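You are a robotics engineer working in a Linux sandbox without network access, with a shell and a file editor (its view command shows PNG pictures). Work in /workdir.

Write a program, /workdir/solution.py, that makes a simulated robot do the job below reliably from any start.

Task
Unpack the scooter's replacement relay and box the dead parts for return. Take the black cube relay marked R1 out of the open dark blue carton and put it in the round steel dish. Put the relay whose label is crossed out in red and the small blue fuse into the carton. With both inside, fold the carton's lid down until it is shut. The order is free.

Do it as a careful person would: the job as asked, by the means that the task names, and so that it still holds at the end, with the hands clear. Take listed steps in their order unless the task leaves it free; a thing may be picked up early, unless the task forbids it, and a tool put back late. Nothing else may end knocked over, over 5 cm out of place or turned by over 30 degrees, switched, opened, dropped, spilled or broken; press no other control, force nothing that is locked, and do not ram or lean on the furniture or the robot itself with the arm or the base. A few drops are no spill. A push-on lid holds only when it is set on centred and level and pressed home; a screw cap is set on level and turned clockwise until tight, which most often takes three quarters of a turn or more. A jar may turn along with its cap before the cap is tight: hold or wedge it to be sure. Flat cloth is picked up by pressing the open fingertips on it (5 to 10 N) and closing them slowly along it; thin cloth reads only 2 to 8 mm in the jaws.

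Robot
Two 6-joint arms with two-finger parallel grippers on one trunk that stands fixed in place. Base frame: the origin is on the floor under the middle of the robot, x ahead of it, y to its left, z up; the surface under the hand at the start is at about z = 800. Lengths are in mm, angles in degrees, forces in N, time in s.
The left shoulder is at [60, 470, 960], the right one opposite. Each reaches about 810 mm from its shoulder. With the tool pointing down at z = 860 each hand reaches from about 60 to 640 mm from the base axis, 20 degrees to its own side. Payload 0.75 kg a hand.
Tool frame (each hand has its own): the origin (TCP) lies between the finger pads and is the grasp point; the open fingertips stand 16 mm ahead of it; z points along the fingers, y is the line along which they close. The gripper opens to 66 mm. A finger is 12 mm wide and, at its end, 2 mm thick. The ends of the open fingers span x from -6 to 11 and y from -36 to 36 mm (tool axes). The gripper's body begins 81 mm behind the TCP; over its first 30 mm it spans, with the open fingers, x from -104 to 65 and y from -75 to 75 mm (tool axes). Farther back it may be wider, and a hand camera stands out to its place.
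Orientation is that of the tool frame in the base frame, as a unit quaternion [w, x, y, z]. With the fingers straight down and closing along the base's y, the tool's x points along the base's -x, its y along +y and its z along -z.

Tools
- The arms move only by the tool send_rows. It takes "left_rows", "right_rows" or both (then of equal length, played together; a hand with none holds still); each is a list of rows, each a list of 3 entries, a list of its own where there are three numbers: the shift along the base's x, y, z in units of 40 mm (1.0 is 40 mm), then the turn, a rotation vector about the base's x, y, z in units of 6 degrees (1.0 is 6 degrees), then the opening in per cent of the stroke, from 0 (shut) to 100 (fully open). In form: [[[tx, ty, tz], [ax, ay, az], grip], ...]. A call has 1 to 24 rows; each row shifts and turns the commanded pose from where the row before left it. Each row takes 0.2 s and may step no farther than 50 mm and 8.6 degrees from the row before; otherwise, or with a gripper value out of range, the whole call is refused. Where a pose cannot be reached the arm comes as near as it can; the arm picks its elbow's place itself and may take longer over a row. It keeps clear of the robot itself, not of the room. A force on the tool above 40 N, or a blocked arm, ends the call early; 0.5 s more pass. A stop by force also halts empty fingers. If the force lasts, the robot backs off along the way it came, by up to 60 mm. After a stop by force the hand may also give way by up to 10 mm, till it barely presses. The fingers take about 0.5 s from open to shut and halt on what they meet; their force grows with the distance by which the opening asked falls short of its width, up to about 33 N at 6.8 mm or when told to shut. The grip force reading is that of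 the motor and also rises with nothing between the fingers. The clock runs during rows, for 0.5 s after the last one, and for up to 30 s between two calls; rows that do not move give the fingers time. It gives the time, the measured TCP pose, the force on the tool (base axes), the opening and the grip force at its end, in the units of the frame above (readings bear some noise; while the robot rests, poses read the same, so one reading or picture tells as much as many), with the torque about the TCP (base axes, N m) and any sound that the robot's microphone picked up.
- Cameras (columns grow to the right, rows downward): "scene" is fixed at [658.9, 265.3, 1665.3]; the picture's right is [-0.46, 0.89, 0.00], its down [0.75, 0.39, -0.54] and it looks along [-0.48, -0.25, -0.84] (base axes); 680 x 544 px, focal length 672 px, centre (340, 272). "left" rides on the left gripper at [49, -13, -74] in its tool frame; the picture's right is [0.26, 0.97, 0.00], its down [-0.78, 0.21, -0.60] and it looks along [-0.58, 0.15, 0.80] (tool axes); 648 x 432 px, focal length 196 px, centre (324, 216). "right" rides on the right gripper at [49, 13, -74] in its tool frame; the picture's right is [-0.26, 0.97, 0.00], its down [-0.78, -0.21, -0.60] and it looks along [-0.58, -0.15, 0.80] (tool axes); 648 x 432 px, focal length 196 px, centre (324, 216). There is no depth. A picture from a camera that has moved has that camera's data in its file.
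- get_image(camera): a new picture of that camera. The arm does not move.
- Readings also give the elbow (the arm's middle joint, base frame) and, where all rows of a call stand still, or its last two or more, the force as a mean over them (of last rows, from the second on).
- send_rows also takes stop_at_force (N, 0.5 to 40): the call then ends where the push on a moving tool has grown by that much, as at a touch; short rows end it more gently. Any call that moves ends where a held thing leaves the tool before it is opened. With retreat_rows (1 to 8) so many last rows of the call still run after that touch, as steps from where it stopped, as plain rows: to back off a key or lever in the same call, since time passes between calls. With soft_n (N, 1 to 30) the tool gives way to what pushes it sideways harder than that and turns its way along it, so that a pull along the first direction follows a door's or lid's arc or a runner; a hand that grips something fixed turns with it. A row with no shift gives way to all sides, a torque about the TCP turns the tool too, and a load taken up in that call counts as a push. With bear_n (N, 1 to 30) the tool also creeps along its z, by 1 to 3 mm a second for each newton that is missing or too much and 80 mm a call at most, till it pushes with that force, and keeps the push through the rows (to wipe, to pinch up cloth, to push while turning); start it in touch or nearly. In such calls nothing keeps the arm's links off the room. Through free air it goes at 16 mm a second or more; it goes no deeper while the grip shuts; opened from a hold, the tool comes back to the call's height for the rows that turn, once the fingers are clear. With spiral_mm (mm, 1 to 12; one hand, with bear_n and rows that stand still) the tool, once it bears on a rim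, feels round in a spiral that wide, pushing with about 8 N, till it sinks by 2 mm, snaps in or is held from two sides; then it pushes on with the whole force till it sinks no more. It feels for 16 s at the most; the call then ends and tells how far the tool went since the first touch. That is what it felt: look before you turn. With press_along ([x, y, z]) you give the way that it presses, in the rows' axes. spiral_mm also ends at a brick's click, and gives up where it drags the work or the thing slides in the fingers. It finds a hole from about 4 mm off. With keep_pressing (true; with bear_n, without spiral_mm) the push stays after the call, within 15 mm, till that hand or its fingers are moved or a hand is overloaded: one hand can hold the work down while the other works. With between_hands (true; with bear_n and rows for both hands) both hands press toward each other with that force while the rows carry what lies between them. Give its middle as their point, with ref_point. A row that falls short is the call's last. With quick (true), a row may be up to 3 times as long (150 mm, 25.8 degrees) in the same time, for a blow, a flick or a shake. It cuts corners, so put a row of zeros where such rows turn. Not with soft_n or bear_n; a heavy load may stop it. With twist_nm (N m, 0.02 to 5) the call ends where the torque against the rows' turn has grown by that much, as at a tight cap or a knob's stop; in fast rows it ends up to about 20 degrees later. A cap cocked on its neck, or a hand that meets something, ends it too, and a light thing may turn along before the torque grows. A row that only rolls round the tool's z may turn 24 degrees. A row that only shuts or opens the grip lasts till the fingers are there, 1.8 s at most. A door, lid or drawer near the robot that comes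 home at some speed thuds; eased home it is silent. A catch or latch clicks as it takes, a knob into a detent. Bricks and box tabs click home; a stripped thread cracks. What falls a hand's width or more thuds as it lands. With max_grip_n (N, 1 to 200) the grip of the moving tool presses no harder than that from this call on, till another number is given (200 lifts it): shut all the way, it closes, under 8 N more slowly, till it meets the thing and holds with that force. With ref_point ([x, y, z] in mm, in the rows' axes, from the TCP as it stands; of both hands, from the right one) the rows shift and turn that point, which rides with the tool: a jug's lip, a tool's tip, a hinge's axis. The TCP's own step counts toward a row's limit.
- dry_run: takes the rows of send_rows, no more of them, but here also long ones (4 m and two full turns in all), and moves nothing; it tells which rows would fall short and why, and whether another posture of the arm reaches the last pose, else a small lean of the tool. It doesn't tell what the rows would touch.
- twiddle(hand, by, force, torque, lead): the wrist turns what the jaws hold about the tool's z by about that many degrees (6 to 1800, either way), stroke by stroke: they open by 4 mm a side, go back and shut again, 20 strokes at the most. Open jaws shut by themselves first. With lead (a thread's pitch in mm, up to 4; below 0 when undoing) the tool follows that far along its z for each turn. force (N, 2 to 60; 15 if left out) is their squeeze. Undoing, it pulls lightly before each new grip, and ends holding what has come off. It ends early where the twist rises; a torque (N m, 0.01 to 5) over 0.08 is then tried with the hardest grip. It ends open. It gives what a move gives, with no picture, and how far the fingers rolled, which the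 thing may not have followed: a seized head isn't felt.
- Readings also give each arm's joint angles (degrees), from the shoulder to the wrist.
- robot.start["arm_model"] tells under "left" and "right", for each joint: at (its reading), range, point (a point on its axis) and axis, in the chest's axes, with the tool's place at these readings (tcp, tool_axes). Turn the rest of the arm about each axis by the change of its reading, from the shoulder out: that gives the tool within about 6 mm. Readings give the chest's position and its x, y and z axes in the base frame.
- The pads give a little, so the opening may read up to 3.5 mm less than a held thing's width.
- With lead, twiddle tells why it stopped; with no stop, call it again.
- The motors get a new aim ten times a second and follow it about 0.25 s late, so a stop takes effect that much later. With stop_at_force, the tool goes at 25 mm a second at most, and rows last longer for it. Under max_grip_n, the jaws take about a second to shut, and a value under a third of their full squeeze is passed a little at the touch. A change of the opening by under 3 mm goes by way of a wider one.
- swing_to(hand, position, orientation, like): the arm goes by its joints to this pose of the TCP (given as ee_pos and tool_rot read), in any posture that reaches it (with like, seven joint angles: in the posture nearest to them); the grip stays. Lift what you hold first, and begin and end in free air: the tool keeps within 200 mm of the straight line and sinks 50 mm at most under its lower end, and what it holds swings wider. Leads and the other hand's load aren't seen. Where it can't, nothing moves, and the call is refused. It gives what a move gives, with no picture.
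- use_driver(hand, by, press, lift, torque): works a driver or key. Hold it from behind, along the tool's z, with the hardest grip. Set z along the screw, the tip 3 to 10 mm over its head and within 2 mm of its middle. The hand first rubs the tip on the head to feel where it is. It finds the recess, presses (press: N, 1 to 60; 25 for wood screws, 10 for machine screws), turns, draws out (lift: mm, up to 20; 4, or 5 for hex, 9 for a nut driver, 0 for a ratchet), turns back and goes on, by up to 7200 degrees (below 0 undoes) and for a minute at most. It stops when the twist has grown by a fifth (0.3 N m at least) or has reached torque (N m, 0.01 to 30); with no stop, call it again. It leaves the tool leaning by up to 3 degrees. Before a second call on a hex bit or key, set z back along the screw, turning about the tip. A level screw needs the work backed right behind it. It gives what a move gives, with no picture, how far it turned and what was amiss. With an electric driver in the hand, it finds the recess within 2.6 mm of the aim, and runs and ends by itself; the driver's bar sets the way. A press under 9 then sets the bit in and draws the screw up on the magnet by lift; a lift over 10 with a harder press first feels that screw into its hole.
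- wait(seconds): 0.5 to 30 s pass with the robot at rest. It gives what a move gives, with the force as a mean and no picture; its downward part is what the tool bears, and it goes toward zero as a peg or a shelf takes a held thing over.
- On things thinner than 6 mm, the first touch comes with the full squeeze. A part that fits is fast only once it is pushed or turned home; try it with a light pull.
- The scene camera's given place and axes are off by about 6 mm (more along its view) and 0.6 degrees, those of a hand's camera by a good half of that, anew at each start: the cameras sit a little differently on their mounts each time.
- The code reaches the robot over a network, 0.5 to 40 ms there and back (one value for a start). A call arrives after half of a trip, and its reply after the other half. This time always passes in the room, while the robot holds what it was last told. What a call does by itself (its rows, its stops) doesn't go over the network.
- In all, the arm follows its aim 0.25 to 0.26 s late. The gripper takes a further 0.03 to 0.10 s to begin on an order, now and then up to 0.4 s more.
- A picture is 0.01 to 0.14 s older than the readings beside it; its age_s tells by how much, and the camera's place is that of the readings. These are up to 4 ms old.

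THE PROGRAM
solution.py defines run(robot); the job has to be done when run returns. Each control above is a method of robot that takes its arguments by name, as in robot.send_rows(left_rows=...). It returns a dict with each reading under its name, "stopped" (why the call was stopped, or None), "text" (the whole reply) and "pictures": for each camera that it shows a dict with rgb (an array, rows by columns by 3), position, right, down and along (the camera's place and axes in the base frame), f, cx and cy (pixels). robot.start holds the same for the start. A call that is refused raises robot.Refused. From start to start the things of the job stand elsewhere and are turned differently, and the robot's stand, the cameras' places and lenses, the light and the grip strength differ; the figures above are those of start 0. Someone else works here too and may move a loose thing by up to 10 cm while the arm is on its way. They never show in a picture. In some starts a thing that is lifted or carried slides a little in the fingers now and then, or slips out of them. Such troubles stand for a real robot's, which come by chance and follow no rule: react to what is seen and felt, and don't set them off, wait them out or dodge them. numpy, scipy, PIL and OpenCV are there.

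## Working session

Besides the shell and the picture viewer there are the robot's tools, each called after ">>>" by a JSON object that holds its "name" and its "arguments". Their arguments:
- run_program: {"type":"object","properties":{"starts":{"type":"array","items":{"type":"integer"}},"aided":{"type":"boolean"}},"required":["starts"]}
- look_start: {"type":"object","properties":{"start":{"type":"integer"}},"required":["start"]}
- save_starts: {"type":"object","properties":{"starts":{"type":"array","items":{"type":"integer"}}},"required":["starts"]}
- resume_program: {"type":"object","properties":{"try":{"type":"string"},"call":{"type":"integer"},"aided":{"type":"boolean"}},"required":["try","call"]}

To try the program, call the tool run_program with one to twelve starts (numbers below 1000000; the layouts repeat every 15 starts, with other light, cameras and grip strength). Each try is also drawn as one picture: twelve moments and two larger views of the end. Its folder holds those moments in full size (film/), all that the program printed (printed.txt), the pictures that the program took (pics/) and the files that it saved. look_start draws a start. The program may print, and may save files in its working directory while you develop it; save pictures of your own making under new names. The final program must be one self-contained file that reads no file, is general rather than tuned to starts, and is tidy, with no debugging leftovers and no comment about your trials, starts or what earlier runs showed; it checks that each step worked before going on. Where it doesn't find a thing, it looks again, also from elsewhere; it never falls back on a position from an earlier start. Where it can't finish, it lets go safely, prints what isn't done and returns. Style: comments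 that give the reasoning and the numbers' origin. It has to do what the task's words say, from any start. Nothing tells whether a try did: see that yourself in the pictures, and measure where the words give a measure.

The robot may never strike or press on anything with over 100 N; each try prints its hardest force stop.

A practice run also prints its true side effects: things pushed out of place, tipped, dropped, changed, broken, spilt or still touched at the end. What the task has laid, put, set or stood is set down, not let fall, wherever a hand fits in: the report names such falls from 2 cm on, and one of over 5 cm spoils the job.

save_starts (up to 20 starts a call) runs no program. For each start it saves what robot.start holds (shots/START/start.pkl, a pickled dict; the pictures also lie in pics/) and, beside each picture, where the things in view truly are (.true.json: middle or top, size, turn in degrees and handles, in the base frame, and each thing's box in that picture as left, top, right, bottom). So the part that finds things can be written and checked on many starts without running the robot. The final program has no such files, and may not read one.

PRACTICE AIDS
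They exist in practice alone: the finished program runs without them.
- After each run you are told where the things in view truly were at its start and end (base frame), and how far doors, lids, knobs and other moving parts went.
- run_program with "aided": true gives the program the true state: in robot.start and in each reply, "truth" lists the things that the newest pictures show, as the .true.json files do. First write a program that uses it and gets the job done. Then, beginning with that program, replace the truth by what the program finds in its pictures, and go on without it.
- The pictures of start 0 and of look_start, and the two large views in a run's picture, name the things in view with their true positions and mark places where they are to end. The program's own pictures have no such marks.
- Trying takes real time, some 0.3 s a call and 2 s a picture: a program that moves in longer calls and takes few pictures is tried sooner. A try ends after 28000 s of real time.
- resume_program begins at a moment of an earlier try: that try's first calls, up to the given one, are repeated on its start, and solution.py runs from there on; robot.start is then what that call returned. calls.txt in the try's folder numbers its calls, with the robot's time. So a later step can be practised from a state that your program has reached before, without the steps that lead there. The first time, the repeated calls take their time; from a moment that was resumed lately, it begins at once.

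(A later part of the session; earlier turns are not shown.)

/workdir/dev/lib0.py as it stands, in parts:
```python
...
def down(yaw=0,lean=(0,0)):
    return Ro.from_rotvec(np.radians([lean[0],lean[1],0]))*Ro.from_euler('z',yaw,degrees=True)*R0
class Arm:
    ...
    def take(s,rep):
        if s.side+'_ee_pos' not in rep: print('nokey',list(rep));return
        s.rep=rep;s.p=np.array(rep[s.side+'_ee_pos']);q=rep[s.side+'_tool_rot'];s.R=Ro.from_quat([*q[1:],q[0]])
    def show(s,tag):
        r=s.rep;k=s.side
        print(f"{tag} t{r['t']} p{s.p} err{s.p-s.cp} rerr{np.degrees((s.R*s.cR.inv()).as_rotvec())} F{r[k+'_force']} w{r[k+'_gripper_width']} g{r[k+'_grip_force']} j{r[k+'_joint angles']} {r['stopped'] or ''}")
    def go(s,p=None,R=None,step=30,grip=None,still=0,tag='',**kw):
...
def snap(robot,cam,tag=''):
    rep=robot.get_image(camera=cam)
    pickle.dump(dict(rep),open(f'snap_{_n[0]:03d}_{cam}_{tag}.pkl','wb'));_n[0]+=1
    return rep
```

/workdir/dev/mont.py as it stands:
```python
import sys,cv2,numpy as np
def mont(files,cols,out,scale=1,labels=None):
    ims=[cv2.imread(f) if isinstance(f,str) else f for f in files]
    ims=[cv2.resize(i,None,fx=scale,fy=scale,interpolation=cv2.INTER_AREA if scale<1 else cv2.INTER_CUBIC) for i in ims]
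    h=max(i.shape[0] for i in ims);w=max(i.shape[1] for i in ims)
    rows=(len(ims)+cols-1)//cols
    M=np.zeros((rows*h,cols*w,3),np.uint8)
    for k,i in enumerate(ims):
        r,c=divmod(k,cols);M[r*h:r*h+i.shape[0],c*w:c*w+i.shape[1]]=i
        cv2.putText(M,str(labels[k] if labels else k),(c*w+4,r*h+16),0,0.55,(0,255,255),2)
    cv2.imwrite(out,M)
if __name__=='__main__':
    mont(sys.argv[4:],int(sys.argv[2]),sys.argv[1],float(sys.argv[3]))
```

View /workdir/dev/m1.png

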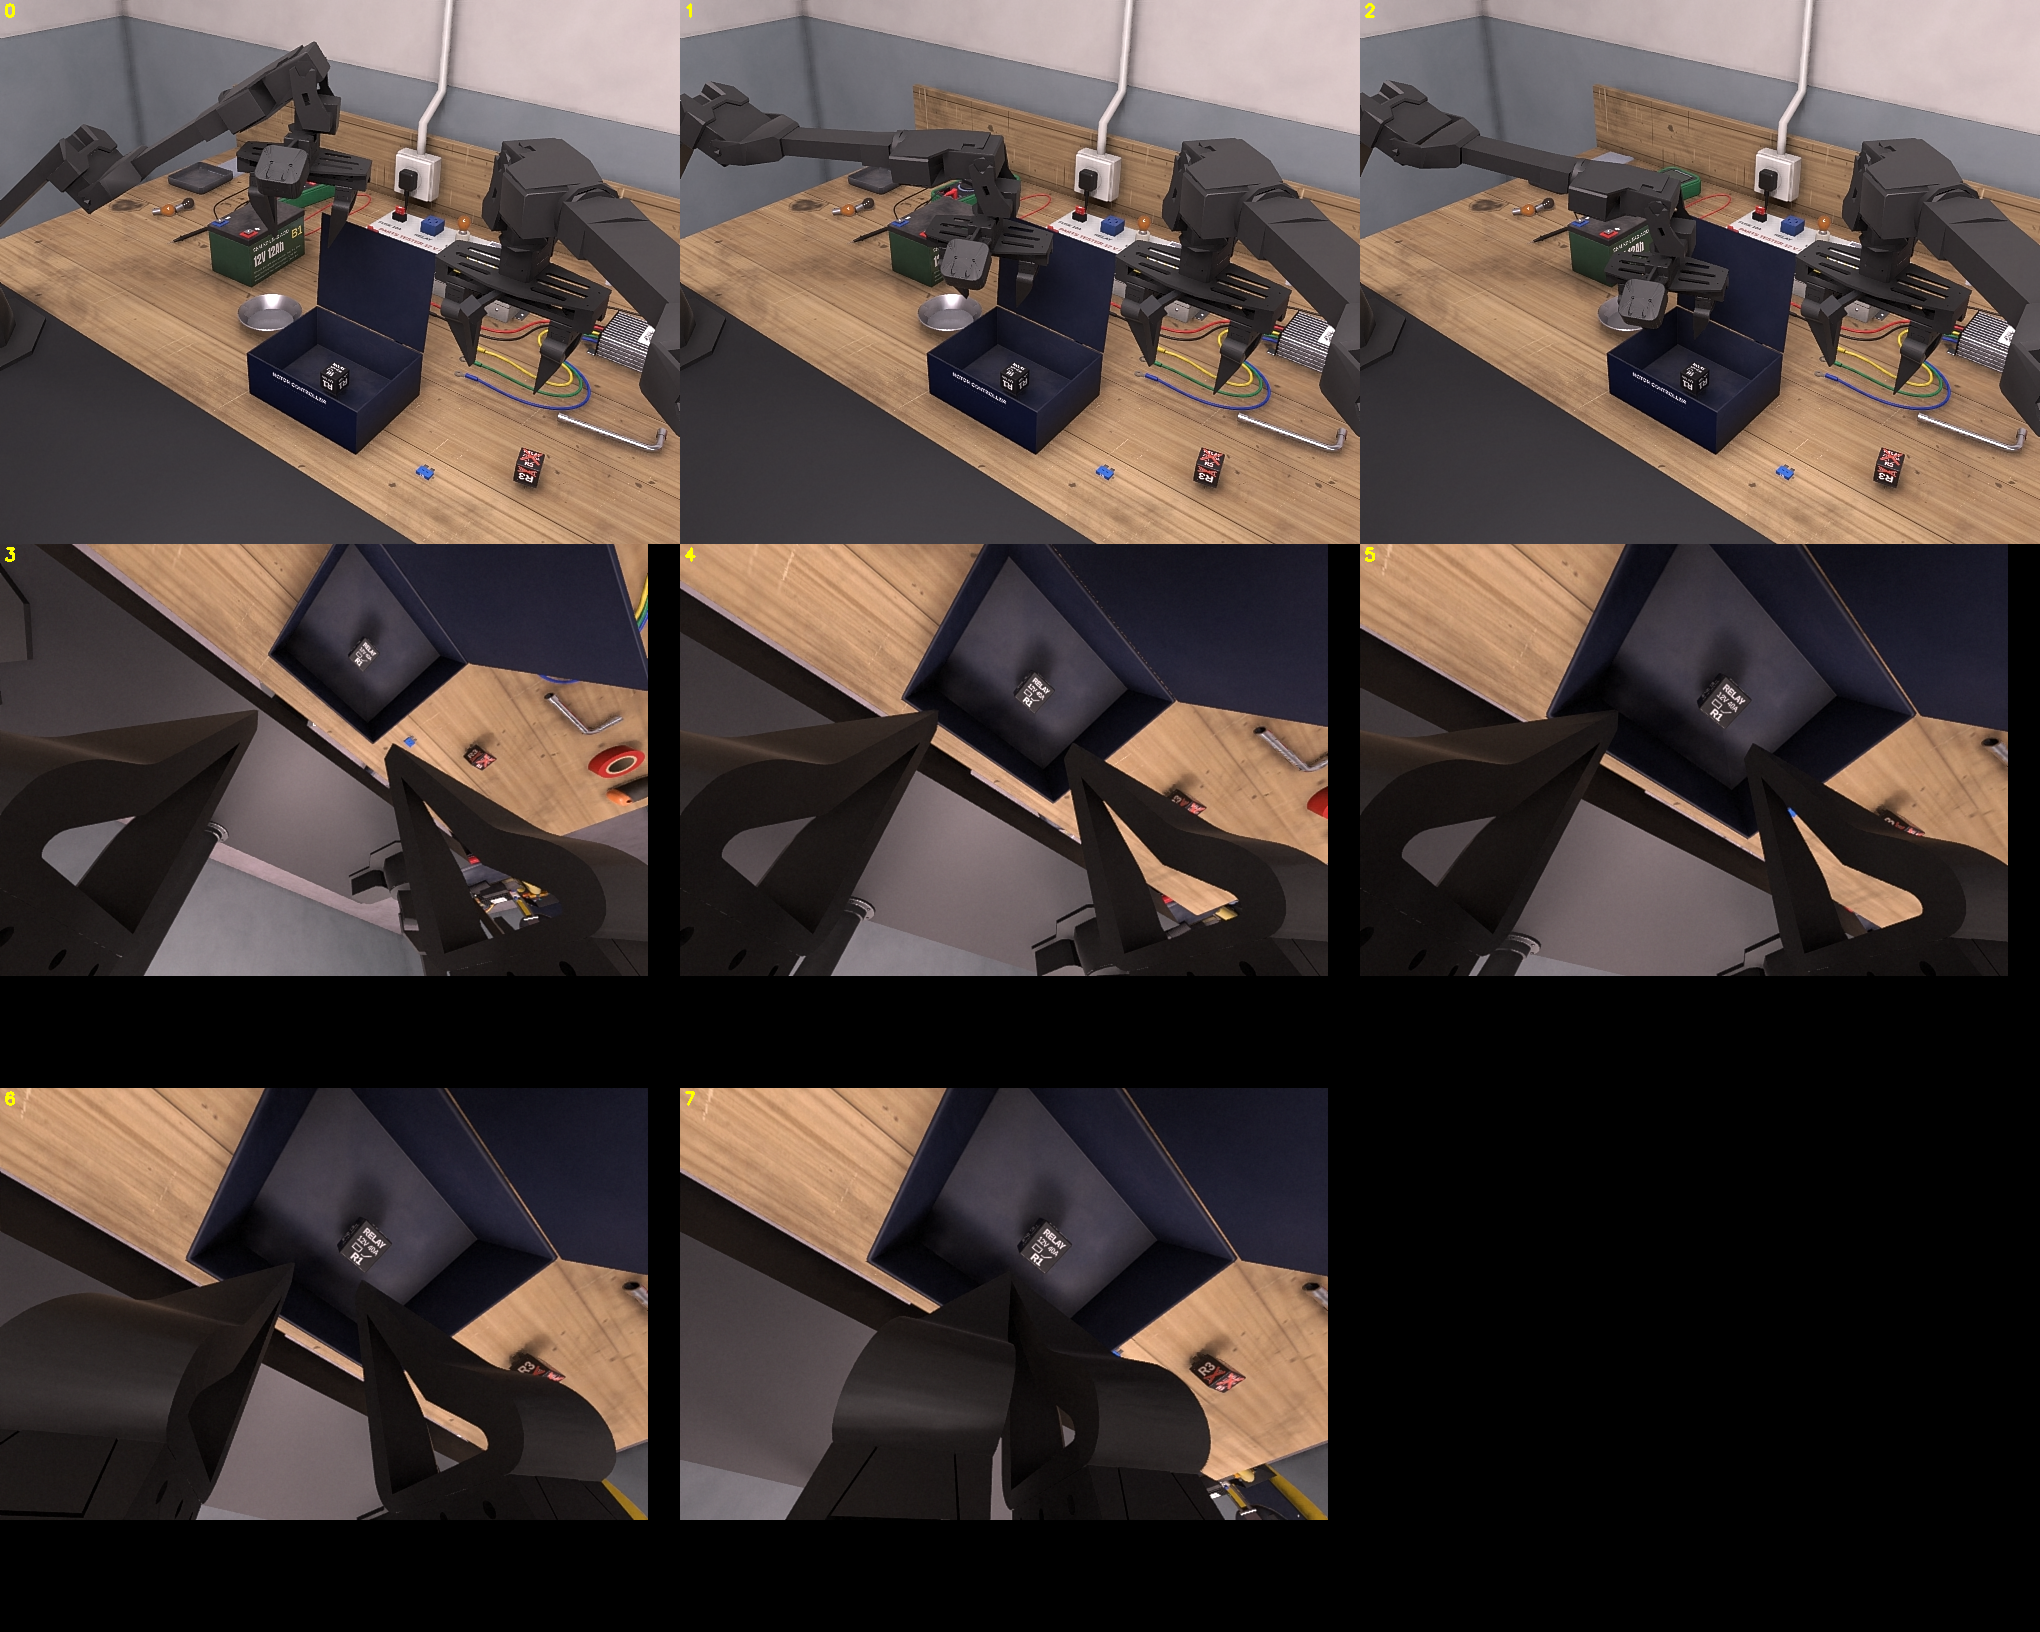

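```bash
cd /workdir; cat > solution.py <<'E'
import sys; sys.path.insert(0,'/workdir/dev')
from lib0 import *
def look_R(xdir,zdir):
    z=np.array(zdir,float);z/=np.linalg.norm(z);x=np.array(xdir,float);x-=z*(x@z);x/=np.linalg.norm(x)
    return Ro.from_matrix(np.c_[x,np.cross(z,x),z])
def run(robot):
    L=Arm(robot,'left');R=Arm(robot,'right')
    C=np.array(robot.start['pictures']['scene']['position'])
    L.go([250,330,1050],down(0),tag='L away')
    p=np.array([430,-200,1150.])
    d=p+[-30,0,30]-C;d/=np.linalg.norm(d)
    # tool x along the view ray
    z=np.array([0,0,-1.]);z-=d*(z@d);z/=np.linalg.norm(z)
    Ra=look_R(d,z)
    print(d,z)
    R.go([300,-250,1130],tag='a')
    for k,a in enumerate((0,90,180)):
        Rb=Ra*Ro.from_euler('z',-a,degrees=True)
        rep=robot.swing_to(hand='right',position=list(p),orientation=list(np.roll(Rb.as_quat(),1)));R.take(rep);R.cp=R.p;R.cR=R.R;R.show('sw')
        snap(robot,'scene')
    R.go(grip=0);snap(robot,'scene')
    L.go([250,0,1300],tag='short'); print(L.rep['text'])
E
python3 -c "
import pickle
for s in range(20):
    print(s,pickle.load(open(f'shots/{s}/start.pkl','rb'))['pictures']['scene']['position'],end=';')"
```

```text
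0 [ 658.9  265.3 1665.3];1 [ 701.3 -116.2 1697. ];2 [ 672.7  305.8 1717.6];3 [ 696.2 -233.  1674.3];4 [ 708.5  412.9 1657.1];5 [ 773.   407.5 1629.7];6 [-273.5 -477.2 1469.4];7 [ 255.3 -827.  1746.2];8 [ 475.4 -419.2 1764.2];9 [ 655.3 -328.7 1661.7];10 [ 717.5 -483.9 1467.6];11 [ 338.6 -645.7 1486.8];12 [ 693.1 -447.2 1519. ];13 [ 891.2 -359.1 1929.8];14 [ 667.1  532.1 1552.1];15 [ 636.7 -330.6 1559.1];16 [ 592.6 -381.8 1652.7];17 [ 594.1 -552.3 1494.7];18 [ 854.3 -764.4 1643.9];19 [ 742.9  -10.9 1732.7];
```

>>> {"name": "run_program", "arguments": {"starts": [11]}}

```text
start 11: the program crashed; ended at 4 s after 3 calls; force stops 0; side effects: none; picture: runs/004_start11/film.png
truly, at the start (base frame, mm): relay middle [390.0, 50.0, 824.0], turned -90.0 degrees; steel dish middle [388.0, 290.0, 812.0], turned -88.0 degrees; crossed-out relay middle [430.0, -209.0, 820.0], turned -51.0 degrees; controller carton top [390.0, 50.0, 804.0], turned -90.0 degrees; blown fuse middle [347.0, -130.0, 802.0], turned -90.0 degrees; controller carton middle [390.0, 50.0, 836.0], turned -90.0 degrees; carton lid middle [472.0, 50.0, 949.0], turned to 95.0 degrees (shut 0.0, open 170.0); blue ring lug middle [541.0, -76.0, 803.0], turned -85.0 degrees; relay middle [560.0, 50.0, 820.0], turned -40.0 degrees; green ring lug middle [575.0, -64.0, 803.0], turned -89.0 degrees
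truly, at the end (base frame, mm): relay middle [390.0, 50.0, 824.0], turned -90.0 degrees; steel dish middle [388.0, 290.0, 812.0], turned -88.0 degrees; crossed-out relay middle [430.0, -209.0, 820.0], turned -51.0 degrees; controller carton top [390.0, 50.0, 804.0], turned -90.0 degrees; blown fuse middle [347.0, -130.0, 802.0], turned -90.0 degrees; controller carton middle [390.0, 50.0, 836.0], turned -90.0 degrees; carton lid middle [472.0, 50.0, 949.0], turned to 95.0 degrees (shut 0.0, open 170.0); lead battery middle [590.0, 390.0, 851.0], turned 2.0 degrees; socket wrench middle [565.0, -284.0, 806.0], turned -81.0 degrees; left bench drawer middle [405.0, 440.0, 684.0], slid to 0.0 (shut 0.0, open 320.0); blue ring lug middle [541.0, -76.0, 803.0], turned -85.0 degrees; relay middle [580.0, 180.0, 820.0], turned -76.0 degrees
truly, parts that move: carton lid turns from 0 (shut) to 170 (open) degrees: 95 at the start, 95 to 95 on the way, 95 at the end; left bench drawer slides from 0 (shut) to 320 (open) mm: 0 at the start, 0 to 0 on the way, 0 at the end
L away t2.2 p[ 250.8  330.  1053.7] err[0.8 0.  3.7] rerr[ 0.1  0.6 -0.1] F[9.0, -7.4, 7.0] w66.0 g0.0 j[36.1, -22.8, 0.0, 114.0, 0.3, 89.4, 35.9] 
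[ 0.1  0.8 -0.6] [-0.1 -0.6 -0.8]
a t3.9 p[ 301.8 -247.2 1129.2] err[ 1.8  2.8 -0.8] rerr[-0.3  0.8 -0. ] F[10.0, 10.3, 9.9] w66.0 g0.1 j[42.5, -3.4, 0.0, 80.6, 0.2, 104.3, 42.4] 
Traceback (most recent call last):
  File "solution.py", line 19, in run
    rep=robot.swing_to(hand='right',position=list(p),orientation=list(np.roll(Rb.as_quat(),1)));R.take(rep);R.cp=R.p;R.cR=R.R;R.show('sw')
Refused: it found no way there; nothing moved
```

```bash
cd /workdir; python3 - <<'E'
import cv2,sys,numpy as np
sys.path.insert(0,'dev')
from mont import mont
ims=[]
for n in ('017','021'):
    im=cv2.imread(f'runs/003_start6/pics/{n}_left.png')
    im=(255*np.clip(im/110.,0,1)**0.7).astype(np.uint8)[140:]
    im=cv2.resize(im,None,fx=2.5,fy=2.5,interpolation=cv2.INTER_CUBIC)
    for u in range(0,648,50): cv2.line(im,(int(u*2.5),0),(int(u*2.5),12),(0,255,255));cv2.putText(im,str(u),(int(u*2.5),26),0,.45,(0,0,255))
    for v in range(150,432,50): cv2.line(im,(0,int((v-140)*2.5)),(12,int((v-140)*2.5)),(0,255,255));cv2.putText(im,str(v),(14,int((v-140)*2.5)),0,.45,(0,0,255))
    ims.append(im)
mont(ims,1,'dev/m1.png')
E
```

```text
(no output)
```

View /workdir/dev/m1.png

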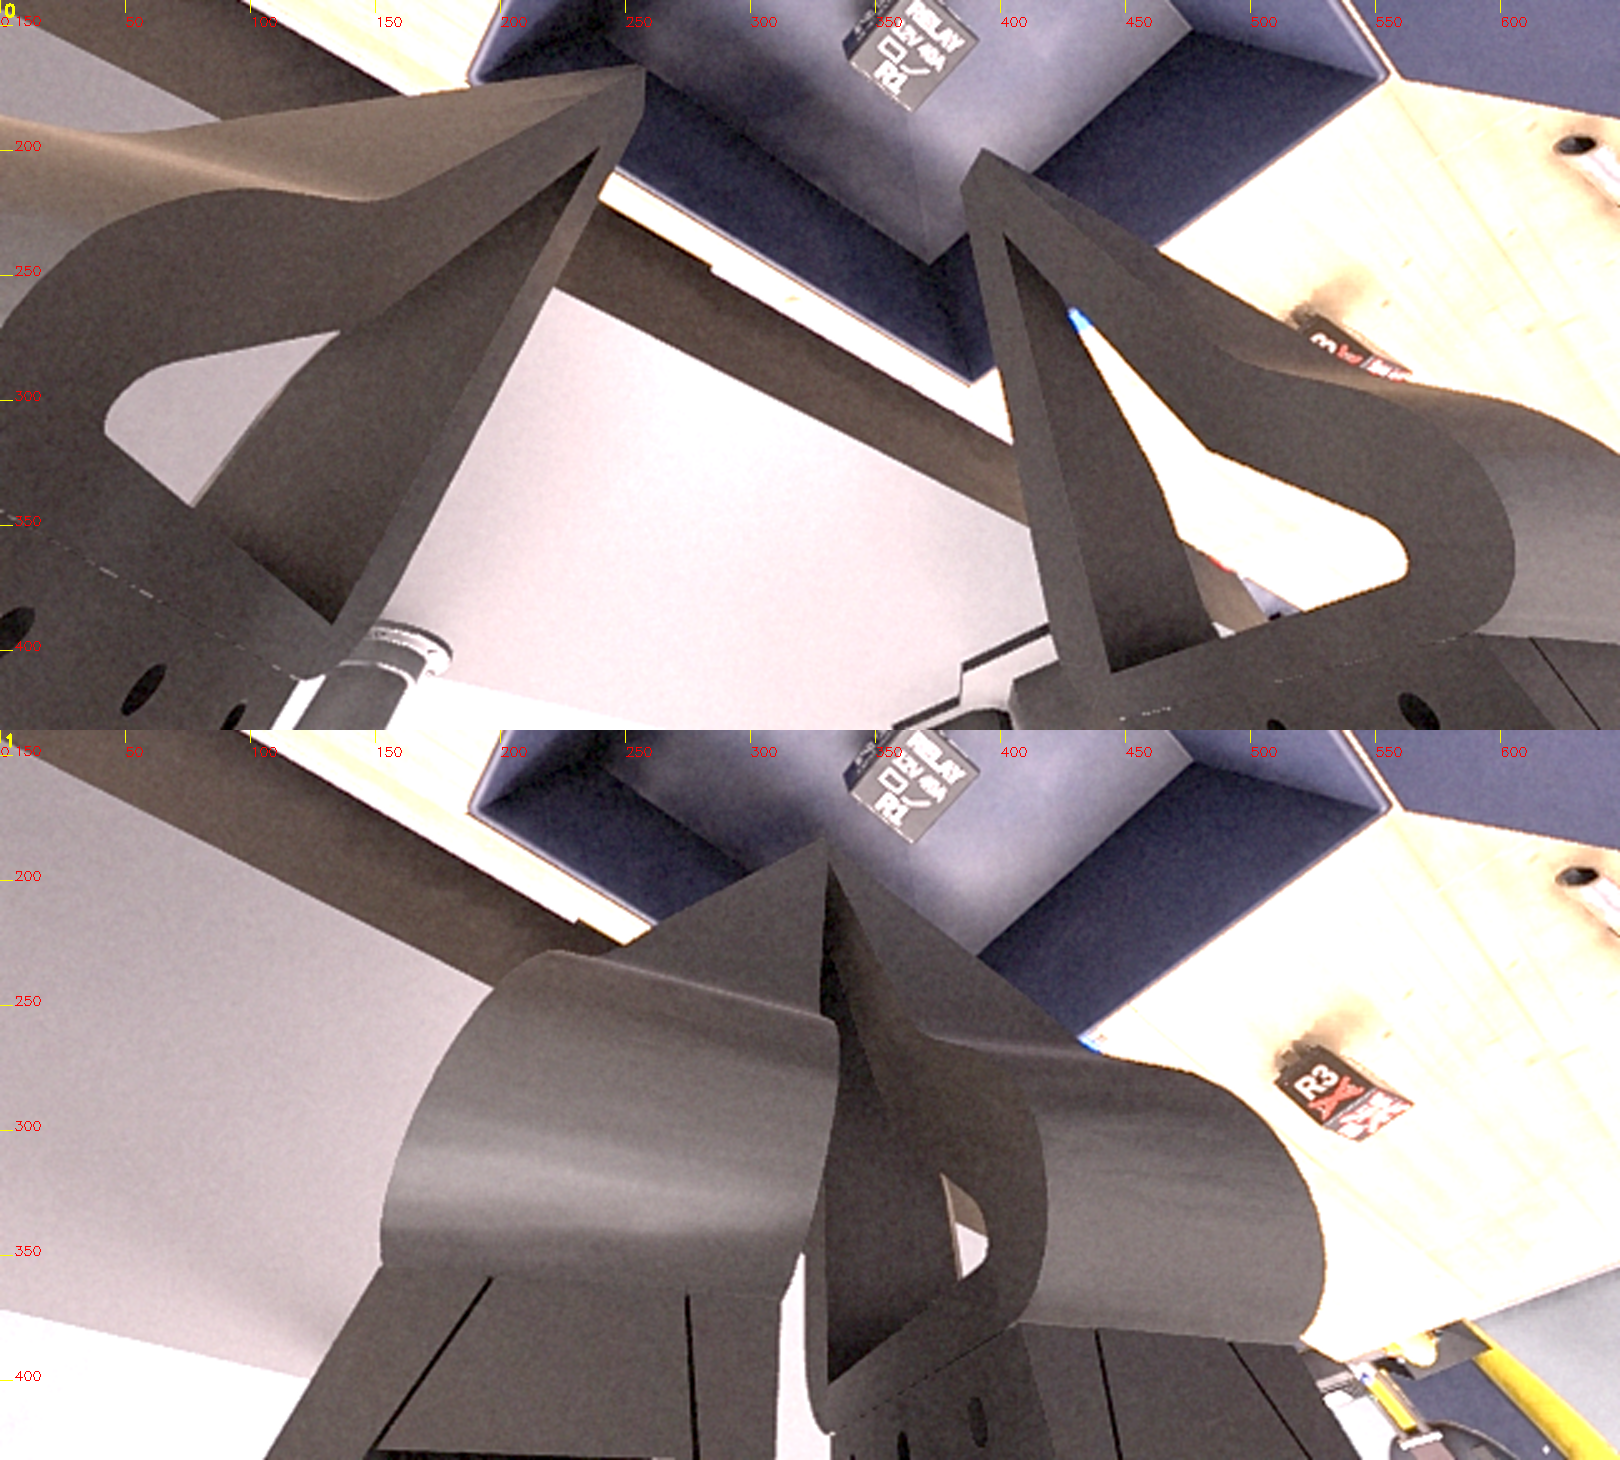

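```bash
cd /workdir; python3 - <<'E'
import pickle,numpy as np
from scipy.spatial.transform import Rotation as Ro
np.set_printoptions(precision=1,suppress=True)
d=pickle.load(open('runs/003_start6/snap_006_left_.pkl','rb'));p=d['pictures']['left']
print(list(d))
d0=pickle.load(open('shots/6/start.pkl','rb'));p=d0['pictures']['left']
q=d0['left_tool_rot'];R=Ro.from_quat([*q[1:],q[0]]).as_matrix()
C=R.T@(p['position']-np.array(d0['left_ee_pos']));M=R.T@np.c_[p['right'],p['down'],p['along']]
print(C);print(np.round(M,3).tolist())
def ray(X,Y,off=0): return M@np.array([(X/2.5-324)/p['f'],((Y-off)/2.5+140-216)/p['f'],1])
def onY(X,Y,y,off=0):
    r=ray(X,Y,off);return C+r*(y-C[1])/r[1]
print('right finger inner face')
for X,Y in [(983,148),(961,188),(1238,358),(1400,400),(1515,555),(1480,630),(1085,722),(1055,650)]: print(onY(X,Y,33))
print('left finger inner face')
for X,Y in [(643,66),(643,115),(385,200),(250,188),(0,330),(305,678),(360,630)]: print(onY(X,Y,-33))
# outer side of closed right finger: same x,z as on inner face
for (X,Y),x in (((1325,1260),38),((1300,1340),36),((1110,1055),22)):
    r=ray(X,Y,730);print('outer',[ (x2,(C+r*(x2-C[0])/r[0]).round(1)) for x2 in (x-10,x-5,x)])
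E
```

```text
['stopped', 'text', 'taken', 'truth', 'pictures']
[ 49.  -12.7 -74.4]
[[0.255, -0.775, -0.578], [0.967, 0.204, 0.152], [0.0, -0.598, 0.802]]
right finger inner face
[ 8.5 33.   7.6]
[-1.5 33.   7.5]
[ 22.4  33.  -48.8]
[ 29.4  33.  -56.6]
[ 27.8  33.  -64.7]
[ 23.5  33.  -67. ]
[-14.6  33.  -66.7]
[-16.1  33.  -61. ]
left finger inner face
[  7.4 -33.   10.1]
[ -4.2 -33.   12.6]
[ 24.8 -33.  -50.9]
[ 30.6 -33.  -57.3]
[ 31.2 -33.  -65.1]
[ -2.  -33.  -67.8]
[ -6.4 -33.  -64.6]
outer [(28, array([ 28. ,  19.8, -64.7])), (33, array([ 33. ,  12.1, -67. ])), (38, array([ 38. ,   4.3, -69.3]))]
outer [(26, array([ 26. ,  17.5, -67.6])), (31, array([ 31. ,  10.9, -69.1])), (36, array([ 36. ,   4.4, -70.5]))]
outer [(12, array([ 12. ,  33.9, -37.2])), (17, array([ 17. ,  27.6, -42.2])), (22, array([ 22. ,  21.3, -47.3]))]
```

```bash
cd /workdir; cat > dev/lib1.py <<'E'
import numpy as np, pickle, os
from scipy.spatial.transform import Rotation as Ro
np.set_printoptions(precision=1,suppress=True,linewidth=200)
def unit(v): v=np.asarray(v,float); return v/np.linalg.norm(v)
def rot(w): return Ro.from_rotvec(np.radians(w)).as_matrix()
def rotvec(R): return np.degrees(Ro.from_matrix(R).as_rotvec())
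def wrap(a,p=360): return (a+p/2)%p-p/2
DOWN=np.diag([1.,-1,-1])
def att(heading,lean=0,side=0):
    return rot([0,0,heading])@rot([side,-lean,0])@DOWN
def split(R):
    z=R[:,2]; ax=np.cross([0,0,-1.],z); s=np.linalg.norm(ax)
    tilt=ax/max(s,1e-9)*np.degrees(np.arctan2(s,-z[2])); x=rot(-tilt)@R[:,0]
    return tilt,np.degrees(np.arctan2(x[1],x[0]))
class Arm:
    def __init__(s,robot,side):
        s.r=robot;s.side=side;s.grip=100;s.take(robot.start)
        s.S=np.array(robot.start['chest position'])+[60,470 if side=='left' else -470,0]
    def take(s,rep):
        s.rep=rep;s.p=np.array(rep[s.side+'_ee_pos']);q=rep[s.side+'_tool_rot'];s.R=Ro.from_quat([*q[1:],q[0]]).as_matrix()
    def posture(s,p,R):
        v=p-200*R[:,2]-s.S;r=np.linalg.norm(v);az=np.arctan2(v[1],v[0])
        el=np.arcsin(v[2]/r)-np.arccos(np.clip((r*r+300**2-306**2)/(600*r),-1,1))
        f=np.array([np.cos(el)*np.cos(az),np.cos(el)*np.sin(az),np.sin(el)])
        pitch=np.degrees(np.arccos(f@R[:,2]));ax=unit(np.cross(f,R[:,2]))
        return r,pitch,np.degrees(np.arctan2(ax@R[:,0],ax@R[:,1])),np.degrees(az)
    def show(s,tag,tp=None):
        r=s.rep;k=s.side
        print(f"{tag} t{r['t']} p{s.p} e{s.p-tp if tp is not None else ''} F{r[k+'_force']} w{r[k+'_gripper_width']} g{r[k+'_grip_force']} j{r[k+'_joint angles']} {np.array(s.posture(s.p,s.R))} {r['stopped'] or ''}",[l for l in r['text'].split('\n') if not l.startswith(('left_','right_','t:','chest','left joints','right joints'))] or '')
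    def unwound(s,p,R):
        t,h=split(R);_,_,roll,az=s.posture(p,R);return t,h+360*round((az-180-roll-h)/360)
    def go(s,p=None,R=None,step=30,grip=None,tag='',tol=None,**kw):
        p=s.p if p is None else np.array(p,float);R=s.R if R is None else R
        if grip is not None:s.grip=grip
        for it in range(5 if tol else 1):
            t0,h0=s.unwound(s.p,s.R);t1,h1=s.unwound(p,R)
            n=int(max(1,np.ceil(np.linalg.norm(p-s.p)/step),np.ceil((abs(h1-h0)+np.linalg.norm(t1-t0))/8)))
            Rs=[rot(t0+(t1-t0)*u)@att(h0+(h1-h0)*u) for u in np.linspace(0,1,n+1)]
            rows=[[list((p-s.p)/n/40),list(rotvec(b@a.T)/6),s.grip] for a,b in zip(Rs,Rs[1:])]
            for i in range(0,len(rows),24):
                rep=s.r.send_rows(**{s.side+'_rows':rows[i:i+24]},**kw);s.take(rep)
                if rep['stopped']:break
            s.show(tag,p)
            if rep['stopped'] or not tol or np.linalg.norm(s.p-p)<tol:break
        return rep
    def jaws(s,g,**kw):
        s.grip=g;s.take(s.r.send_rows(**{s.side+'_rows':[[[0,0,0],[0,0,0],g]]},**kw));s.show('jaws')
    def snap(s,tag='',cam=None):
        cam=cam or s.side
        rep=s.r.get_image(camera=cam)
        pickle.dump(dict(s.rep,pictures=rep['pictures'],truth=rep.get('truth')),open(f'snap_{_n[0]:03d}_{cam}_{tag}.pkl','wb'));_n[0]+=1
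        return rep
def thing(rep,name):
    for t in rep['truth']:
        if t['name']==name and 'centre' in t and not(name=='relay' and t['centre'][0]>500 and t['tilt']>150): return t
_n=[0]
E
cat > solution.py <<'E'
import sys; sys.path.insert(0,'/workdir/dev')
from lib1 import *
def run(robot):
    pickle.dump(dict(robot.start),open('start.pkl','wb'))
    L=Arm(robot,'left');R=Arm(robot,'right')
    c=np.array(thing(robot.start,'controller carton')['centre']);c[2]=0
    R.go([250,-300,1080],att(-90,0),tag='away')
    for A,s in ((L,1),(R,-1)):
        A.go([230,s*250,1080],att(s*90,0),tag='turn');A.snap()
        A.go([260,s*200,1050],att(0,10),tag='turn');A.snap()
        for d,h,l in (([-50,60,1000],0,12),([-30,30,950],0,15),([-15,20,900],0,15),([-40,40,960],30,20),([-60,80,1000],60,5),([-60,160,1000],0,0),([-30,190,900],0,10),([-30,190,870],60,10),([30,190,870],30,10),([30,200,950],90,0),([-30,250,950],135,0),([-60,250,1000],180,0)):
            p=c+np.array(d)*[1,s,1];Rr=att(s*h,l)
            po=A.posture(p,Rr)
            if po[0]>580 or abs(po[2])>170: print('skip',d,po);continue
            A.go(p,Rr,tag=str(d));A.snap()
        A.go([230,s*330,1080],att(s*90,0),tag='away')
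E
```

```text
(no output)
```

>>> {"name": "run_program", "arguments": {"starts": [0,1,13], "aided": true}}

```text
start 0: the program ran to its end; ended at 61 s after 59 calls; force stops 0; side effects: none; picture: runs/005_start0/film.png
truly, at the start (base frame, mm): relay middle [340.0, 50.0, 824.0], turned -90.0 degrees; steel dish middle [387.0, 262.0, 812.0], turned -74.0 degrees; crossed-out relay middle [336.0, -81.0, 820.0], turned 23.0 degrees; controller carton top [340.0, 50.0, 804.0], turned -90.0 degrees; blown fuse middle [297.0, -130.0, 802.0], turned -90.0 degrees; controller carton middle [340.0, 50.0, 836.0], turned -90.0 degrees; carton lid middle [422.0, 50.0, 949.0], turned to 95.0 degrees (shut 0.0, open 170.0); blue ring lug middle [491.0, -76.0, 803.0], turned -85.0 degrees; green ring lug middle [525.0, -64.0, 803.0], turned -89.0 degrees; relay middle [510.0, 50.0, 820.0], turned -40.0 degrees; relay middle [530.0, 180.0, 820.0], turned -76.0 degrees; yellow ring lug middle [559.0, -52.0, 803.0], turned -93.0 degrees; blue phase wire middle [573.0, -179.0, 804.0]; socket wrench middle [515.0, -284.0, 806.0], turned -81.0 degrees
truly, at the end (base frame, mm): relay middle [340.0, 50.0, 824.0], turned -90.0 degrees; steel dish middle [387.0, 262.0, 812.0], turned -74.0 degrees; crossed-out relay middle [336.0, -81.0, 820.0], turned 23.0 degrees; controller carton top [340.0, 50.0, 804.0], turned -90.0 degrees; blown fuse middle [297.0, -130.0, 802.0], turned -90.0 degrees; controller carton middle [340.0, 50.0, 836.0], turned -90.0 degrees; carton lid middle [422.0, 50.0, 949.0], turned to 95.0 degrees (shut 0.0, open 170.0); lead battery middle [540.0, 390.0, 851.0], turned 2.0 degrees; socket wrench middle [515.0, -284.0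, 806.0], turned -81.0 degrees; insulating tape middle [520.0, -440.0, 809.0], turned -90.0 degrees; relay middle [530.0, 180.0, 820.0], turned -76.0 degrees; right bench drawer middle [355.0, -240.0, 684.0], slid to 0.0 (shut 0.0, open 320.0); left bench drawer middle [355.0, 440.0, 684.0], slid to 0.0 (shut 0.0, open 320.0)
truly, parts that move: carton lid turns from 0 (shut) to 170 (open) degrees: 95 at the start, 95 to 95 on the way, 95 at the end; right bench drawer slides from 0 (shut) to 320 (open) mm: 0 at the start, 0 to 0 on the way, 0 at the end; tester power switch turns from -16 (shut) to 16 (open) degrees: -16 at the start, -16 to -16 on the way, -16 at the end; relay test button slides from 0 (shut) to 4 (open) mm: -0 at the start, -0 to -0 on the way, -0 at the end; left bench drawer slides from 0 (shut) to 320 (open) mm: 0 at the start, 0 to 0 on the way, 0 at the end
37.8]  
turn t33.8 p[ 229.5 -258.1 1080.6] e[-0.5 -8.1  0.6] F[-6.0, -9.3, -7.5] w66.0 g0.0 j[51.3, -16.8, 0.0, 103.8, 0.0, 92.7, -38.7] [419.2  92.7 -38.7  51.3]  
turn t37.0 p[ 257.4 -198.3 1048.3] e[-2.6  1.7 -1.7] F[-6.4, -10.2, -5.6] w66.0 g0.1 j[58.3, -7.5, 0.0, 101.2, -7.3, 81.8, -120.8] [ 428.6   81.8 -120.8   58.3]  
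[-50, 60, 1000] t39.0 p[292.3 -10.5 997.3] e[ 2.3 -0.5 -2.7] F[-7.7, -20.3, -7.5] w66.0 g0.0 j[67.5, 28.8, 0.0, 61.5, -11.3, 84.9, -112.5] [ 548.9   85.1 -112.4   67.5]  
[-30, 30, 950] t40.0 p[309.1  17.5 950.4] e[-0.9 -2.5  0.4] F[-8.0, -21.0, -3.6] w66.0 g0.1 j[67.9, 37.1, 0.0, 56.7, -13.9, 81.2, -111.0] [ 558.7   81.2 -111.    67.9]  
[-15, 20, 900] t40.9 p[320.9  31.4 898.8] e[-4.1  1.4 -1.2] F[-9.3, -21.0, -1.1] w66.0 g0.0 j[67.3, 42.7, 0.0, 56.5, -14.3, 75.4, -109.8] [ 559.5   75.5 -109.8   67.4]  
[-40, 40, 960] t42.7 p[305.9  13.4 960.3] e[5.9 3.4 0.3] F[-8.7, -27.7, -6.1] w66.0 g0.1 j[70.4, 43.5, 0.0, 44.5, -20.5, 95.3, -80.8] [580.8  95.4 -80.8  70.4]  
[-60, 80, 1000] t44.5 p[279.2 -25.6 986.9] e[ -0.8   4.4 -13.1] F[10.2, 23.0, 2.7] w66.0 g0.2 j[65.9, 32.3, 0.0, 57.1, -5.4, 95.1, -54.4] [557.9  95.  -54.3  65.9]  
[-60, 160, 1000] t46.9 p[ 280.5 -111.7 1006.8] e[ 0.5 -1.7  6.8] F[10.7, 16.9, 4.4] w66.0 g0.0 j[57.5, 13.7, 0.0, 82.2, 1.9, 85.9, -121.9] [ 493.3   86.  -121.9   57.5]  
[-30, 190, 900] t48.2 p[ 307.1 -141.2  906.9] e[-2.9 -1.2  6.9] F[6.2, 9.3, 1.7] w66.0 g0.1 j[56.8, 12.4, 0.0, 104.7, -9.3, 57.3, -119.1] [ 415.5   57.3 -119.1   56.8]  
[-30, 190, 870] t50.6 p[ 311.7 -144.2  874.6] e[ 1.7 -4.2  4.6] F[-6.6, -10.7, -0.1] w66.0 g0.1 j[57.3, 21.4, 0.0, 97.9, -11.4, 65.8, -57.8] [440.8  65.9 -57.8  57.3]  
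[30, 190, 870] t52.2 p[ 365.2 -141.7  867.5] e[-4.8 -1.7 -2.5] F[-10.0, -11.5, 0.9] w66.0 g0.1 j[51.4, 24.8, 0.0, 93.6, -11.3, 61.1, -92.8] [456.2  61.2 -92.7  51.4]  
[30, 200, 950] t54.6 p[ 372.2 -146.7  933.7] e[  2.2   3.3 -16.3] F[-2.1, -0.1, -8.9] w66.0 g0.0 j[46.6, 21.9, 0.0, 84.1, -1.4, 75.7, -43.6] [487.5  75.7 -43.5  46.6]  
[-30, 250, 950] t56.4 p[ 314.4 -198.5  960.1] e[ 4.4  1.5 10.1] F[11.3, 11.9, 2.4] w66.0 g0.1 j[47.8, 5.3, 0.0, 102.9, -1.8, 71.9, 3.7] [422.4  71.9   3.7  47.7]  
[-60, 250, 1000] t58.1 p[ 279.3 -200.   996.7] e[-0.7  0.  -3.3] F[0.9, -1.3, -10.0] w66.0 g0.0 j[51.9, -0.1, 0.0, 102.4, -1.7, 78.9, 52.2] [424.   78.9  52.2  51.9]  
away t61.1 p[ 232.1 -325.8 1090.5] e[ 2.1  4.2 10.5] F[7.4, 6.7, 4.4] w66.0 g0.0 j[37.9, -24.3, 0.0, 108.1, 2.3, 97.5, -51.4] [401.9  97.5 -51.4  37.8]

start 1: the program ran to its end; ended at 61 s after 59 calls; force stops 0; side effects: none; picture: runs/005_start1/film.png
truly, at the start (base frame, mm): relay middle [340.0, 0.0, 824.0], turned -90.0 degrees; steel dish middle [339.0, 273.0, 812.0], turned 136.0 degrees; crossed-out relay middle [296.0, -262.0, 820.0], turned 140.0 degrees; controller carton top [340.0, 0.0, 804.0], turned -90.0 degrees; blown fuse middle [297.0, -180.0, 802.0], turned -90.0 degrees; controller carton middle [340.0, 0.0, 836.0], turned -90.0 degrees; carton lid middle [422.0, 0.0, 949.0], turned to 95.0 degrees (shut 0.0, open 170.0); blue ring lug middle [491.0, -126.0, 803.0], turned -85.0 degrees; relay middle [510.0, 0.0, 820.0], turned -40.0 degrees; relay middle [530.0, 130.0, 820.0], turned -76.0 degrees; green ring lug middle [525.0, -114.0, 803.0], turned -89.0 degrees; yellow ring lug middle [559.0, -102.0, 803.0], turned -93.0 degrees
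truly, at the end (base frame, mm): relay middle [340.0, 0.0, 824.0], turned -90.0 degrees; steel dish middle [339.0, 273.0, 812.0], turned 136.0 degrees; crossed-out relay middle [296.0, -262.0, 820.0], turned 140.0 degrees; controller carton top [340.0, 0.0, 804.0], turned -90.0 degrees; blown fuse middle [297.0, -180.0, 802.0], turned -90.0 degrees; controller carton middle [340.0, 0.0, 836.0], turned -90.0 degrees; carton lid middle [422.0, 0.0, 949.0], turned to 95.0 degrees (shut 0.0, open 170.0); lead battery middle [540.0, 340.0, 851.0], turned 2.0 degrees; socket wrench middle [515.0, -334.0, 806.0], turned -81.0 degrees; right bench drawer middle [355.0, -290.0, 684.0], slid to 0.0 (shut 0.0, open 320.0); left bench drawer middle [355.0, 390.0, 684.0], slid to 0.0 (shut 0.0, open 320.0); insulating tape middle [520.0, -490.0, 809.0], turned -90.0 degrees
truly, parts that move: carton lid turns from 0 (shut) to 170 (open) degrees: 95 at the start, 95 to 95 on the way, 95 at the end; right bench drawer slides from 0 (shut) to 320 (open) mm: 0 at the start, 0 to 0 on the way, 0 at the end; left bench drawer slides from 0 (shut) to 320 (open) mm: 0 at the start, 0 to 0 on the way, 0 at the end; tester power switch turns from -16 (shut) to 16 (open) degrees: -16 at the start, -16 to -16 on the way, -16 at the end; relay test button slides from 0 (shut) to 4 (open) mm: -0 at the start, -0 to -0 on the way, -0 at the end
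 97.   50.9 -38.3]  
turn t34.0 p[ 226.7 -255.  1084.1] e[-3.3 -5.   4.1] F[-4.7, -8.6, -6.5] w66.0 g0.0 j[52.2, -16.6, 0.0, 102.9, -0.1, 93.4, -37.9] [422.6  93.4 -37.8  52.3]  
turn t37.1 p[ 261.6 -200.3 1046.7] e[ 1.6 -0.3 -3.3] F[-4.5, -8.8, -4.1] w66.0 g0.0 j[57.8, -7.2, 0.0, 101.2, -7.7, 81.7, -121.2] [ 428.9   81.8 -121.2   57.7]  
[-50, 60, 1000] t39.0 p[292.1 -59.3 998.3] e[ 2.1  0.7 -1.7] F[-6.1, -14.3, -5.0] w66.0 g0.0 j[65.1, 19.0, 0.0, 76.9, -11.0, 79.1, -114.2] [ 509.1   79.  -114.1   65.1]  
[-30, 30, 950] t39.9 p[309.3 -31.1 949.4] e[-0.7 -1.1 -0.6] F[-5.9, -14.8, -2.7] w66.0 g0.1 j[65.7, 26.8, 0.0, 74.3, -14.1, 73.5, -110.8] [ 516.5   73.5 -110.8   65.7]  
[-15, 20, 900] t40.8 p[321.2 -15.9 903.9] e[-3.8  4.1  3.9] F[-1.3, -1.8, 3.8] w66.0 g0.0 j[65.2, 32.3, 0.0, 74.3, -14.8, 67.2, -110.0] [ 517.    67.3 -109.9   65.2]  
[-40, 40, 960] t42.6 p[303.8 -42.6 937. ] e[  3.8  -2.6 -23. ] F[1.1, 0.1, -7.9] w66.0 g0.1 j[68.3, 32.3, 0.0, 68.9, -20.2, 84.5, -79.3] [531.2  84.7 -79.2  68.3]  
[-60, 80, 1000] t44.3 p[ 280.3  -74.7 1007.9] e[0.3 5.3 7.9] F[6.2, 12.3, 0.2] w66.0 g0.2 j[63.5, 20.6, 0.0, 71.9, -6.0, 90.1, -56.0] [523.   90.  -56.   63.5]  
[-60, 160, 1000] t46.7 p[ 280.2 -162.4 1006.1] e[ 0.2 -2.4  6.1] F[9.2, 12.8, 2.8] w66.0 g0.1 j[53.3, 5.3, 0.0, 93.9, 2.0, 82.2, -126.1] [ 455.2   82.2 -126.    53.3]  
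[-30, 190, 900] t48.1 p[ 308.1 -191.4  911.4] e[-1.9 -1.4 11.4] F[1.6, 0.2, 5.3] w66.0 g0.1 j[52.3, 4.7, 0.0, 114.5, -9.3, 53.4, -122.9] [ 376.1   53.5 -122.9   52.3]  
[-30, 190, 870] t50.4 p[ 309.2 -191.3  867.2] e[-0.8 -1.3 -2.8] F[-7.1, -11.0, 0.0] w66.0 g0.0 j[53.3, 16.0, 0.0, 108.1, -11.0, 61.0, -61.5] [402.2  61.  -61.5  53.3]  
[30, 190, 870] t52.0 p[ 369.1 -189.7  869.5] e[-0.9  0.3 -0.5] F[-9.0, -8.6, 2.0] w66.0 g0.1 j[46.7, 19.2, 0.0, 102.5, -11.3, 57.1, -96.7] [423.6  57.1 -96.7  46.7]  
[30, 200, 950] t54.3 p[ 369.9 -198.6  936.1] e[ -0.1   1.4 -13.9] F[-0.5, -0.2, -7.1] w66.0 g0.0 j[41.6, 15.1, 0.0, 94.0, -0.9, 72.9, -48.8] [454.6  72.9 -48.7  41.7]  
[-30, 250, 950] t56.0 p[ 316.1 -248.3  959.4] e[6.1 1.7 9.4] F[10.8, 9.0, 1.5] w66.0 g0.0 j[41.9, -0.8, 0.0, 110.6, -1.9, 70.0, -2.2] [392.2  69.9  -2.   42. ]  
[-60, 250, 1000] t57.8 p[ 277.4 -252.   995.8] e[-2.6 -2.  -4.2] F[1.7, 0.8, -7.9] w66.0 g0.0 j[45.9, -7.5, 0.0, 110.9, -1.3, 77.7, 46.3] [390.9  77.7  46.5  46. ]  
away t60.7 p[ 231.4 -327.1 1083.9] e[1.4 2.9 3.9] F[0.4, 2.9, -6.9] w66.0 g0.0 j[38.1, -24.4, 0.0, 109.5, 1.9, 96.7, -51.3] [396.9  96.8 -51.4  38.1]

start 13: the program ran to its end; ended at 60 s after 59 calls; force stops 0; side effects: none; picture: runs/005_start13/film.png
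truly, at the start (base frame, mm): relay middle [390.0, 0.0, 824.0], turned -90.0 degrees; steel dish middle [364.0, 204.0, 812.0], turned 17.0 degrees; crossed-out relay middle [425.0, -198.0, 820.0], turned 110.0 degrees; controller carton top [390.0, 0.0, 804.0], turned -90.0 degrees; blown fuse middle [347.0, -180.0, 802.0], turned -90.0 degrees; controller carton middle [390.0, 0.0, 836.0], turned -90.0 degrees; carton lid middle [472.0, 0.0, 949.0], turned to 95.0 degrees (shut 0.0, open 170.0); blue ring lug middle [541.0, -126.0, 803.0], turned -85.0 degrees; relay middle [560.0, 0.0, 820.0], turned -40.0 degrees; green ring lug middle [575.0, -114.0, 803.0], turned -89.0 degrees; relay middle [580.0, 130.0, 820.0], turned -76.0 degrees; socket wrench middle [565.0, -334.0, 806.0], turned -81.0 degrees
truly, at the end (base frame, mm): relay middle [390.0, 0.0, 824.0], turned -90.0 degrees; steel dish middle [364.0, 204.0, 812.0], turned 17.0 degrees; crossed-out relay middle [425.0, -198.0, 820.0], turned 110.0 degrees; controller carton top [390.0, 0.0, 804.0], turned -90.0 degrees; blown fuse middle [347.0, -180.0, 802.0], turned -90.0 degrees; controller carton middle [390.0, 0.0, 836.0], turned -90.0 degrees; carton lid middle [472.0, 0.0, 949.0], turned to 95.0 degrees (shut 0.0, open 170.0); lead battery middle [590.0, 340.0, 851.0], turned 2.0 degrees; socket wrench middle [565.0, -334.0, 806.0], turned -81.0 degrees; right bench drawer middle [405.0, -290.0, 684.0], slid to 0.0 (shut 0.0, open 320.0); left bench drawer middle [405.0, 390.0, 684.0], slid to 0.0 (shut 0.0, open 320.0)
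truly, parts that move: carton lid turns from 0 (shut) to 170 (open) degrees: 95 at the start, 95 to 95 on the way, 95 at the end; right bench drawer slides from 0 (shut) to 320 (open) mm: 0 at the start, 0 to 0 on the way, 0 at the end; left bench drawer slides from 0 (shut) to 320 (open) mm: 0 at the start, 0 to 0 on the way, 0 at the end; tester power switch turns from -16 (shut) to 16 (open) degrees: -16 at the start, -16 to -16 on the way, -16 at the end; relay test button slides from 0 (shut) to 4 (open) mm: -0 at the start, -0 to -0 on the way, -0 at the end
turn t33.3 p[ 226.3 -256.3 1080.4] e[-3.7 -6.3  0.4] F[-6.3, -10.3, -7.4] w65.9 g0.1 j[52.2, -16.5, 0.0, 103.6, -0.2, 93.2, -37.9] [420.1  93.3 -37.9  52.3]  
turn t36.4 p[ 260.2 -200.3 1049.9] e[ 0.2 -0.3 -0.1] F[-7.2, -11.0, -6.6] w65.9 g0.0 j[57.5, -7.4, 0.0, 100.7, -7.0, 82.3, -121.3] [ 430.1   82.3 -121.2   57.6]  
[-50, 60, 1000] t38.2 p[339.8 -59.9 997.1] e[-0.2  0.1 -2.9] F[-9.7, -18.1, -7.0] w65.9 g0.0 j[59.8, 23.8, 0.0, 69.6, -10.3, 80.8, -119.7] [ 528.7   80.8 -119.6   59.8]  
[-30, 30, 950] t39.1 p[361.  -30.3 949.7] e[ 1.  -0.3 -0.3] F[-10.5, -18.7, -3.4] w65.9 g0.1 j[60.4, 31.9, 0.0, 65.8, -13.4, 75.4, -117.3] [ 538.3   75.4 -117.2   60.4]  
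[-15, 20, 900] t40.0 p[373.2 -17.8 901.3] e[-1.8  2.2  1.3] F[-7.5, -11.9, 0.4] w65.9 g0.0 j[60.1, 37.4, 0.0, 65.7, -14.3, 69.7, -115.8] [ 538.5   69.6 -115.8   60.1]  
[-40, 40, 960] t41.8 p[352.  -41.  940.2] e[  2.   -1.  -19.8] F[-0.9, -4.2, -7.9] w65.9 g0.1 j[63.5, 36.9, 0.0, 60.2, -20.5, 86.6, -85.2] [551.3  86.5 -85.1  63.5]  
[-60, 80, 1000] t43.6 p[ 331.7  -73.  1007.9] e[1.7 7.  7.9] F[10.6, 18.0, 3.4] w65.9 g0.0 j[58.1, 26.3, 0.0, 63.0, -6.1, 92.4, -61.6] [545.3  92.4 -61.5  58.2]  
[-60, 160, 1000] t45.9 p[ 330.2 -161.2 1005.5] e[ 0.2 -1.2  5.5] F[11.9, 15.1, 4.7] w65.9 g0.1 j[48.1, 11.5, 0.0, 85.6, 1.5, 84.5, -131.2] [ 483.    84.7 -131.2   48.1]  
[-30, 190, 900] t47.3 p[ 357.7 -190.8  910.4] e[-2.3 -0.8 10.4] F[4.4, 5.5, 4.9] w65.9 g0.0 j[46.3, 10.5, 0.0, 106.7, -7.9, 55.0, -130.2] [ 407.5   55.1 -130.2   46.3]  
[-30, 190, 870] t49.6 p[ 358.8 -195.6  868.6] e[-1.2 -5.6 -1.4] F[-10.4, -12.1, -1.1] w65.9 g0.0 j[47.7, 20.3, 0.0, 101.1, -11.9, 62.6, -66.6] [429.   62.7 -66.5  47.7]  
[30, 190, 870] t51.1 p[ 416.5 -189.9  868.9] e[-3.5  0.1 -1.1] F[-12.6, -10.4, -0.4] w65.9 g0.0 j[42.3, 24.6, 0.0, 93.6, -10.9, 59.6, -102.0] [ 456.    59.7 -101.8   42.3]  
[30, 200, 950] t53.5 p[ 422.1 -197.6  932.6] e[  2.1   2.4 -17.4] F[-2.7, -1.4, -9.2] w65.9 g0.0 j[37.3, 22.8, 0.0, 82.9, -1.0, 76.2, -53.3] [491.1  76.2 -53.2  37.4]  
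[-30, 250, 950] t55.2 p[ 363.  -247.1  961.1] e[ 3.   2.9 11.1] F[14.0, 10.0, 1.9] w65.9 g0.0 j[37.3, 5.9, 0.0, 101.9, -2.0, 72.0, -6.8] [425.7  72.   -6.8  37.3]  
[-60, 250, 1000] t56.9 p[ 331.4 -251.4  999.7] e[ 1.4 -1.4 -0.3] F[7.5, 6.2, -1.7] w65.9 g0.0 j[39.7, -0.5, 0.0, 102.2, -1.4, 78.9, 39.9] [424.6  78.9  40.   39.7]  
away t59.9 p[ 232.8 -327.3 1088.9] e[2.8 2.7 8.9] F[7.3, 7.5, 5.4] w65.9 g0.1 j[38.3, -24.7, 0.0, 108.7, 1.4, 96.9, -51.2] [399.8  97.  -51.2  38.3]
```

```bash
cd /workdir; python3 dev/mont.py dev/m1.png 5 0.6 $(ls runs/005_start0/pics/*.png | grep -v 000_)
```

```text
(no output)
```

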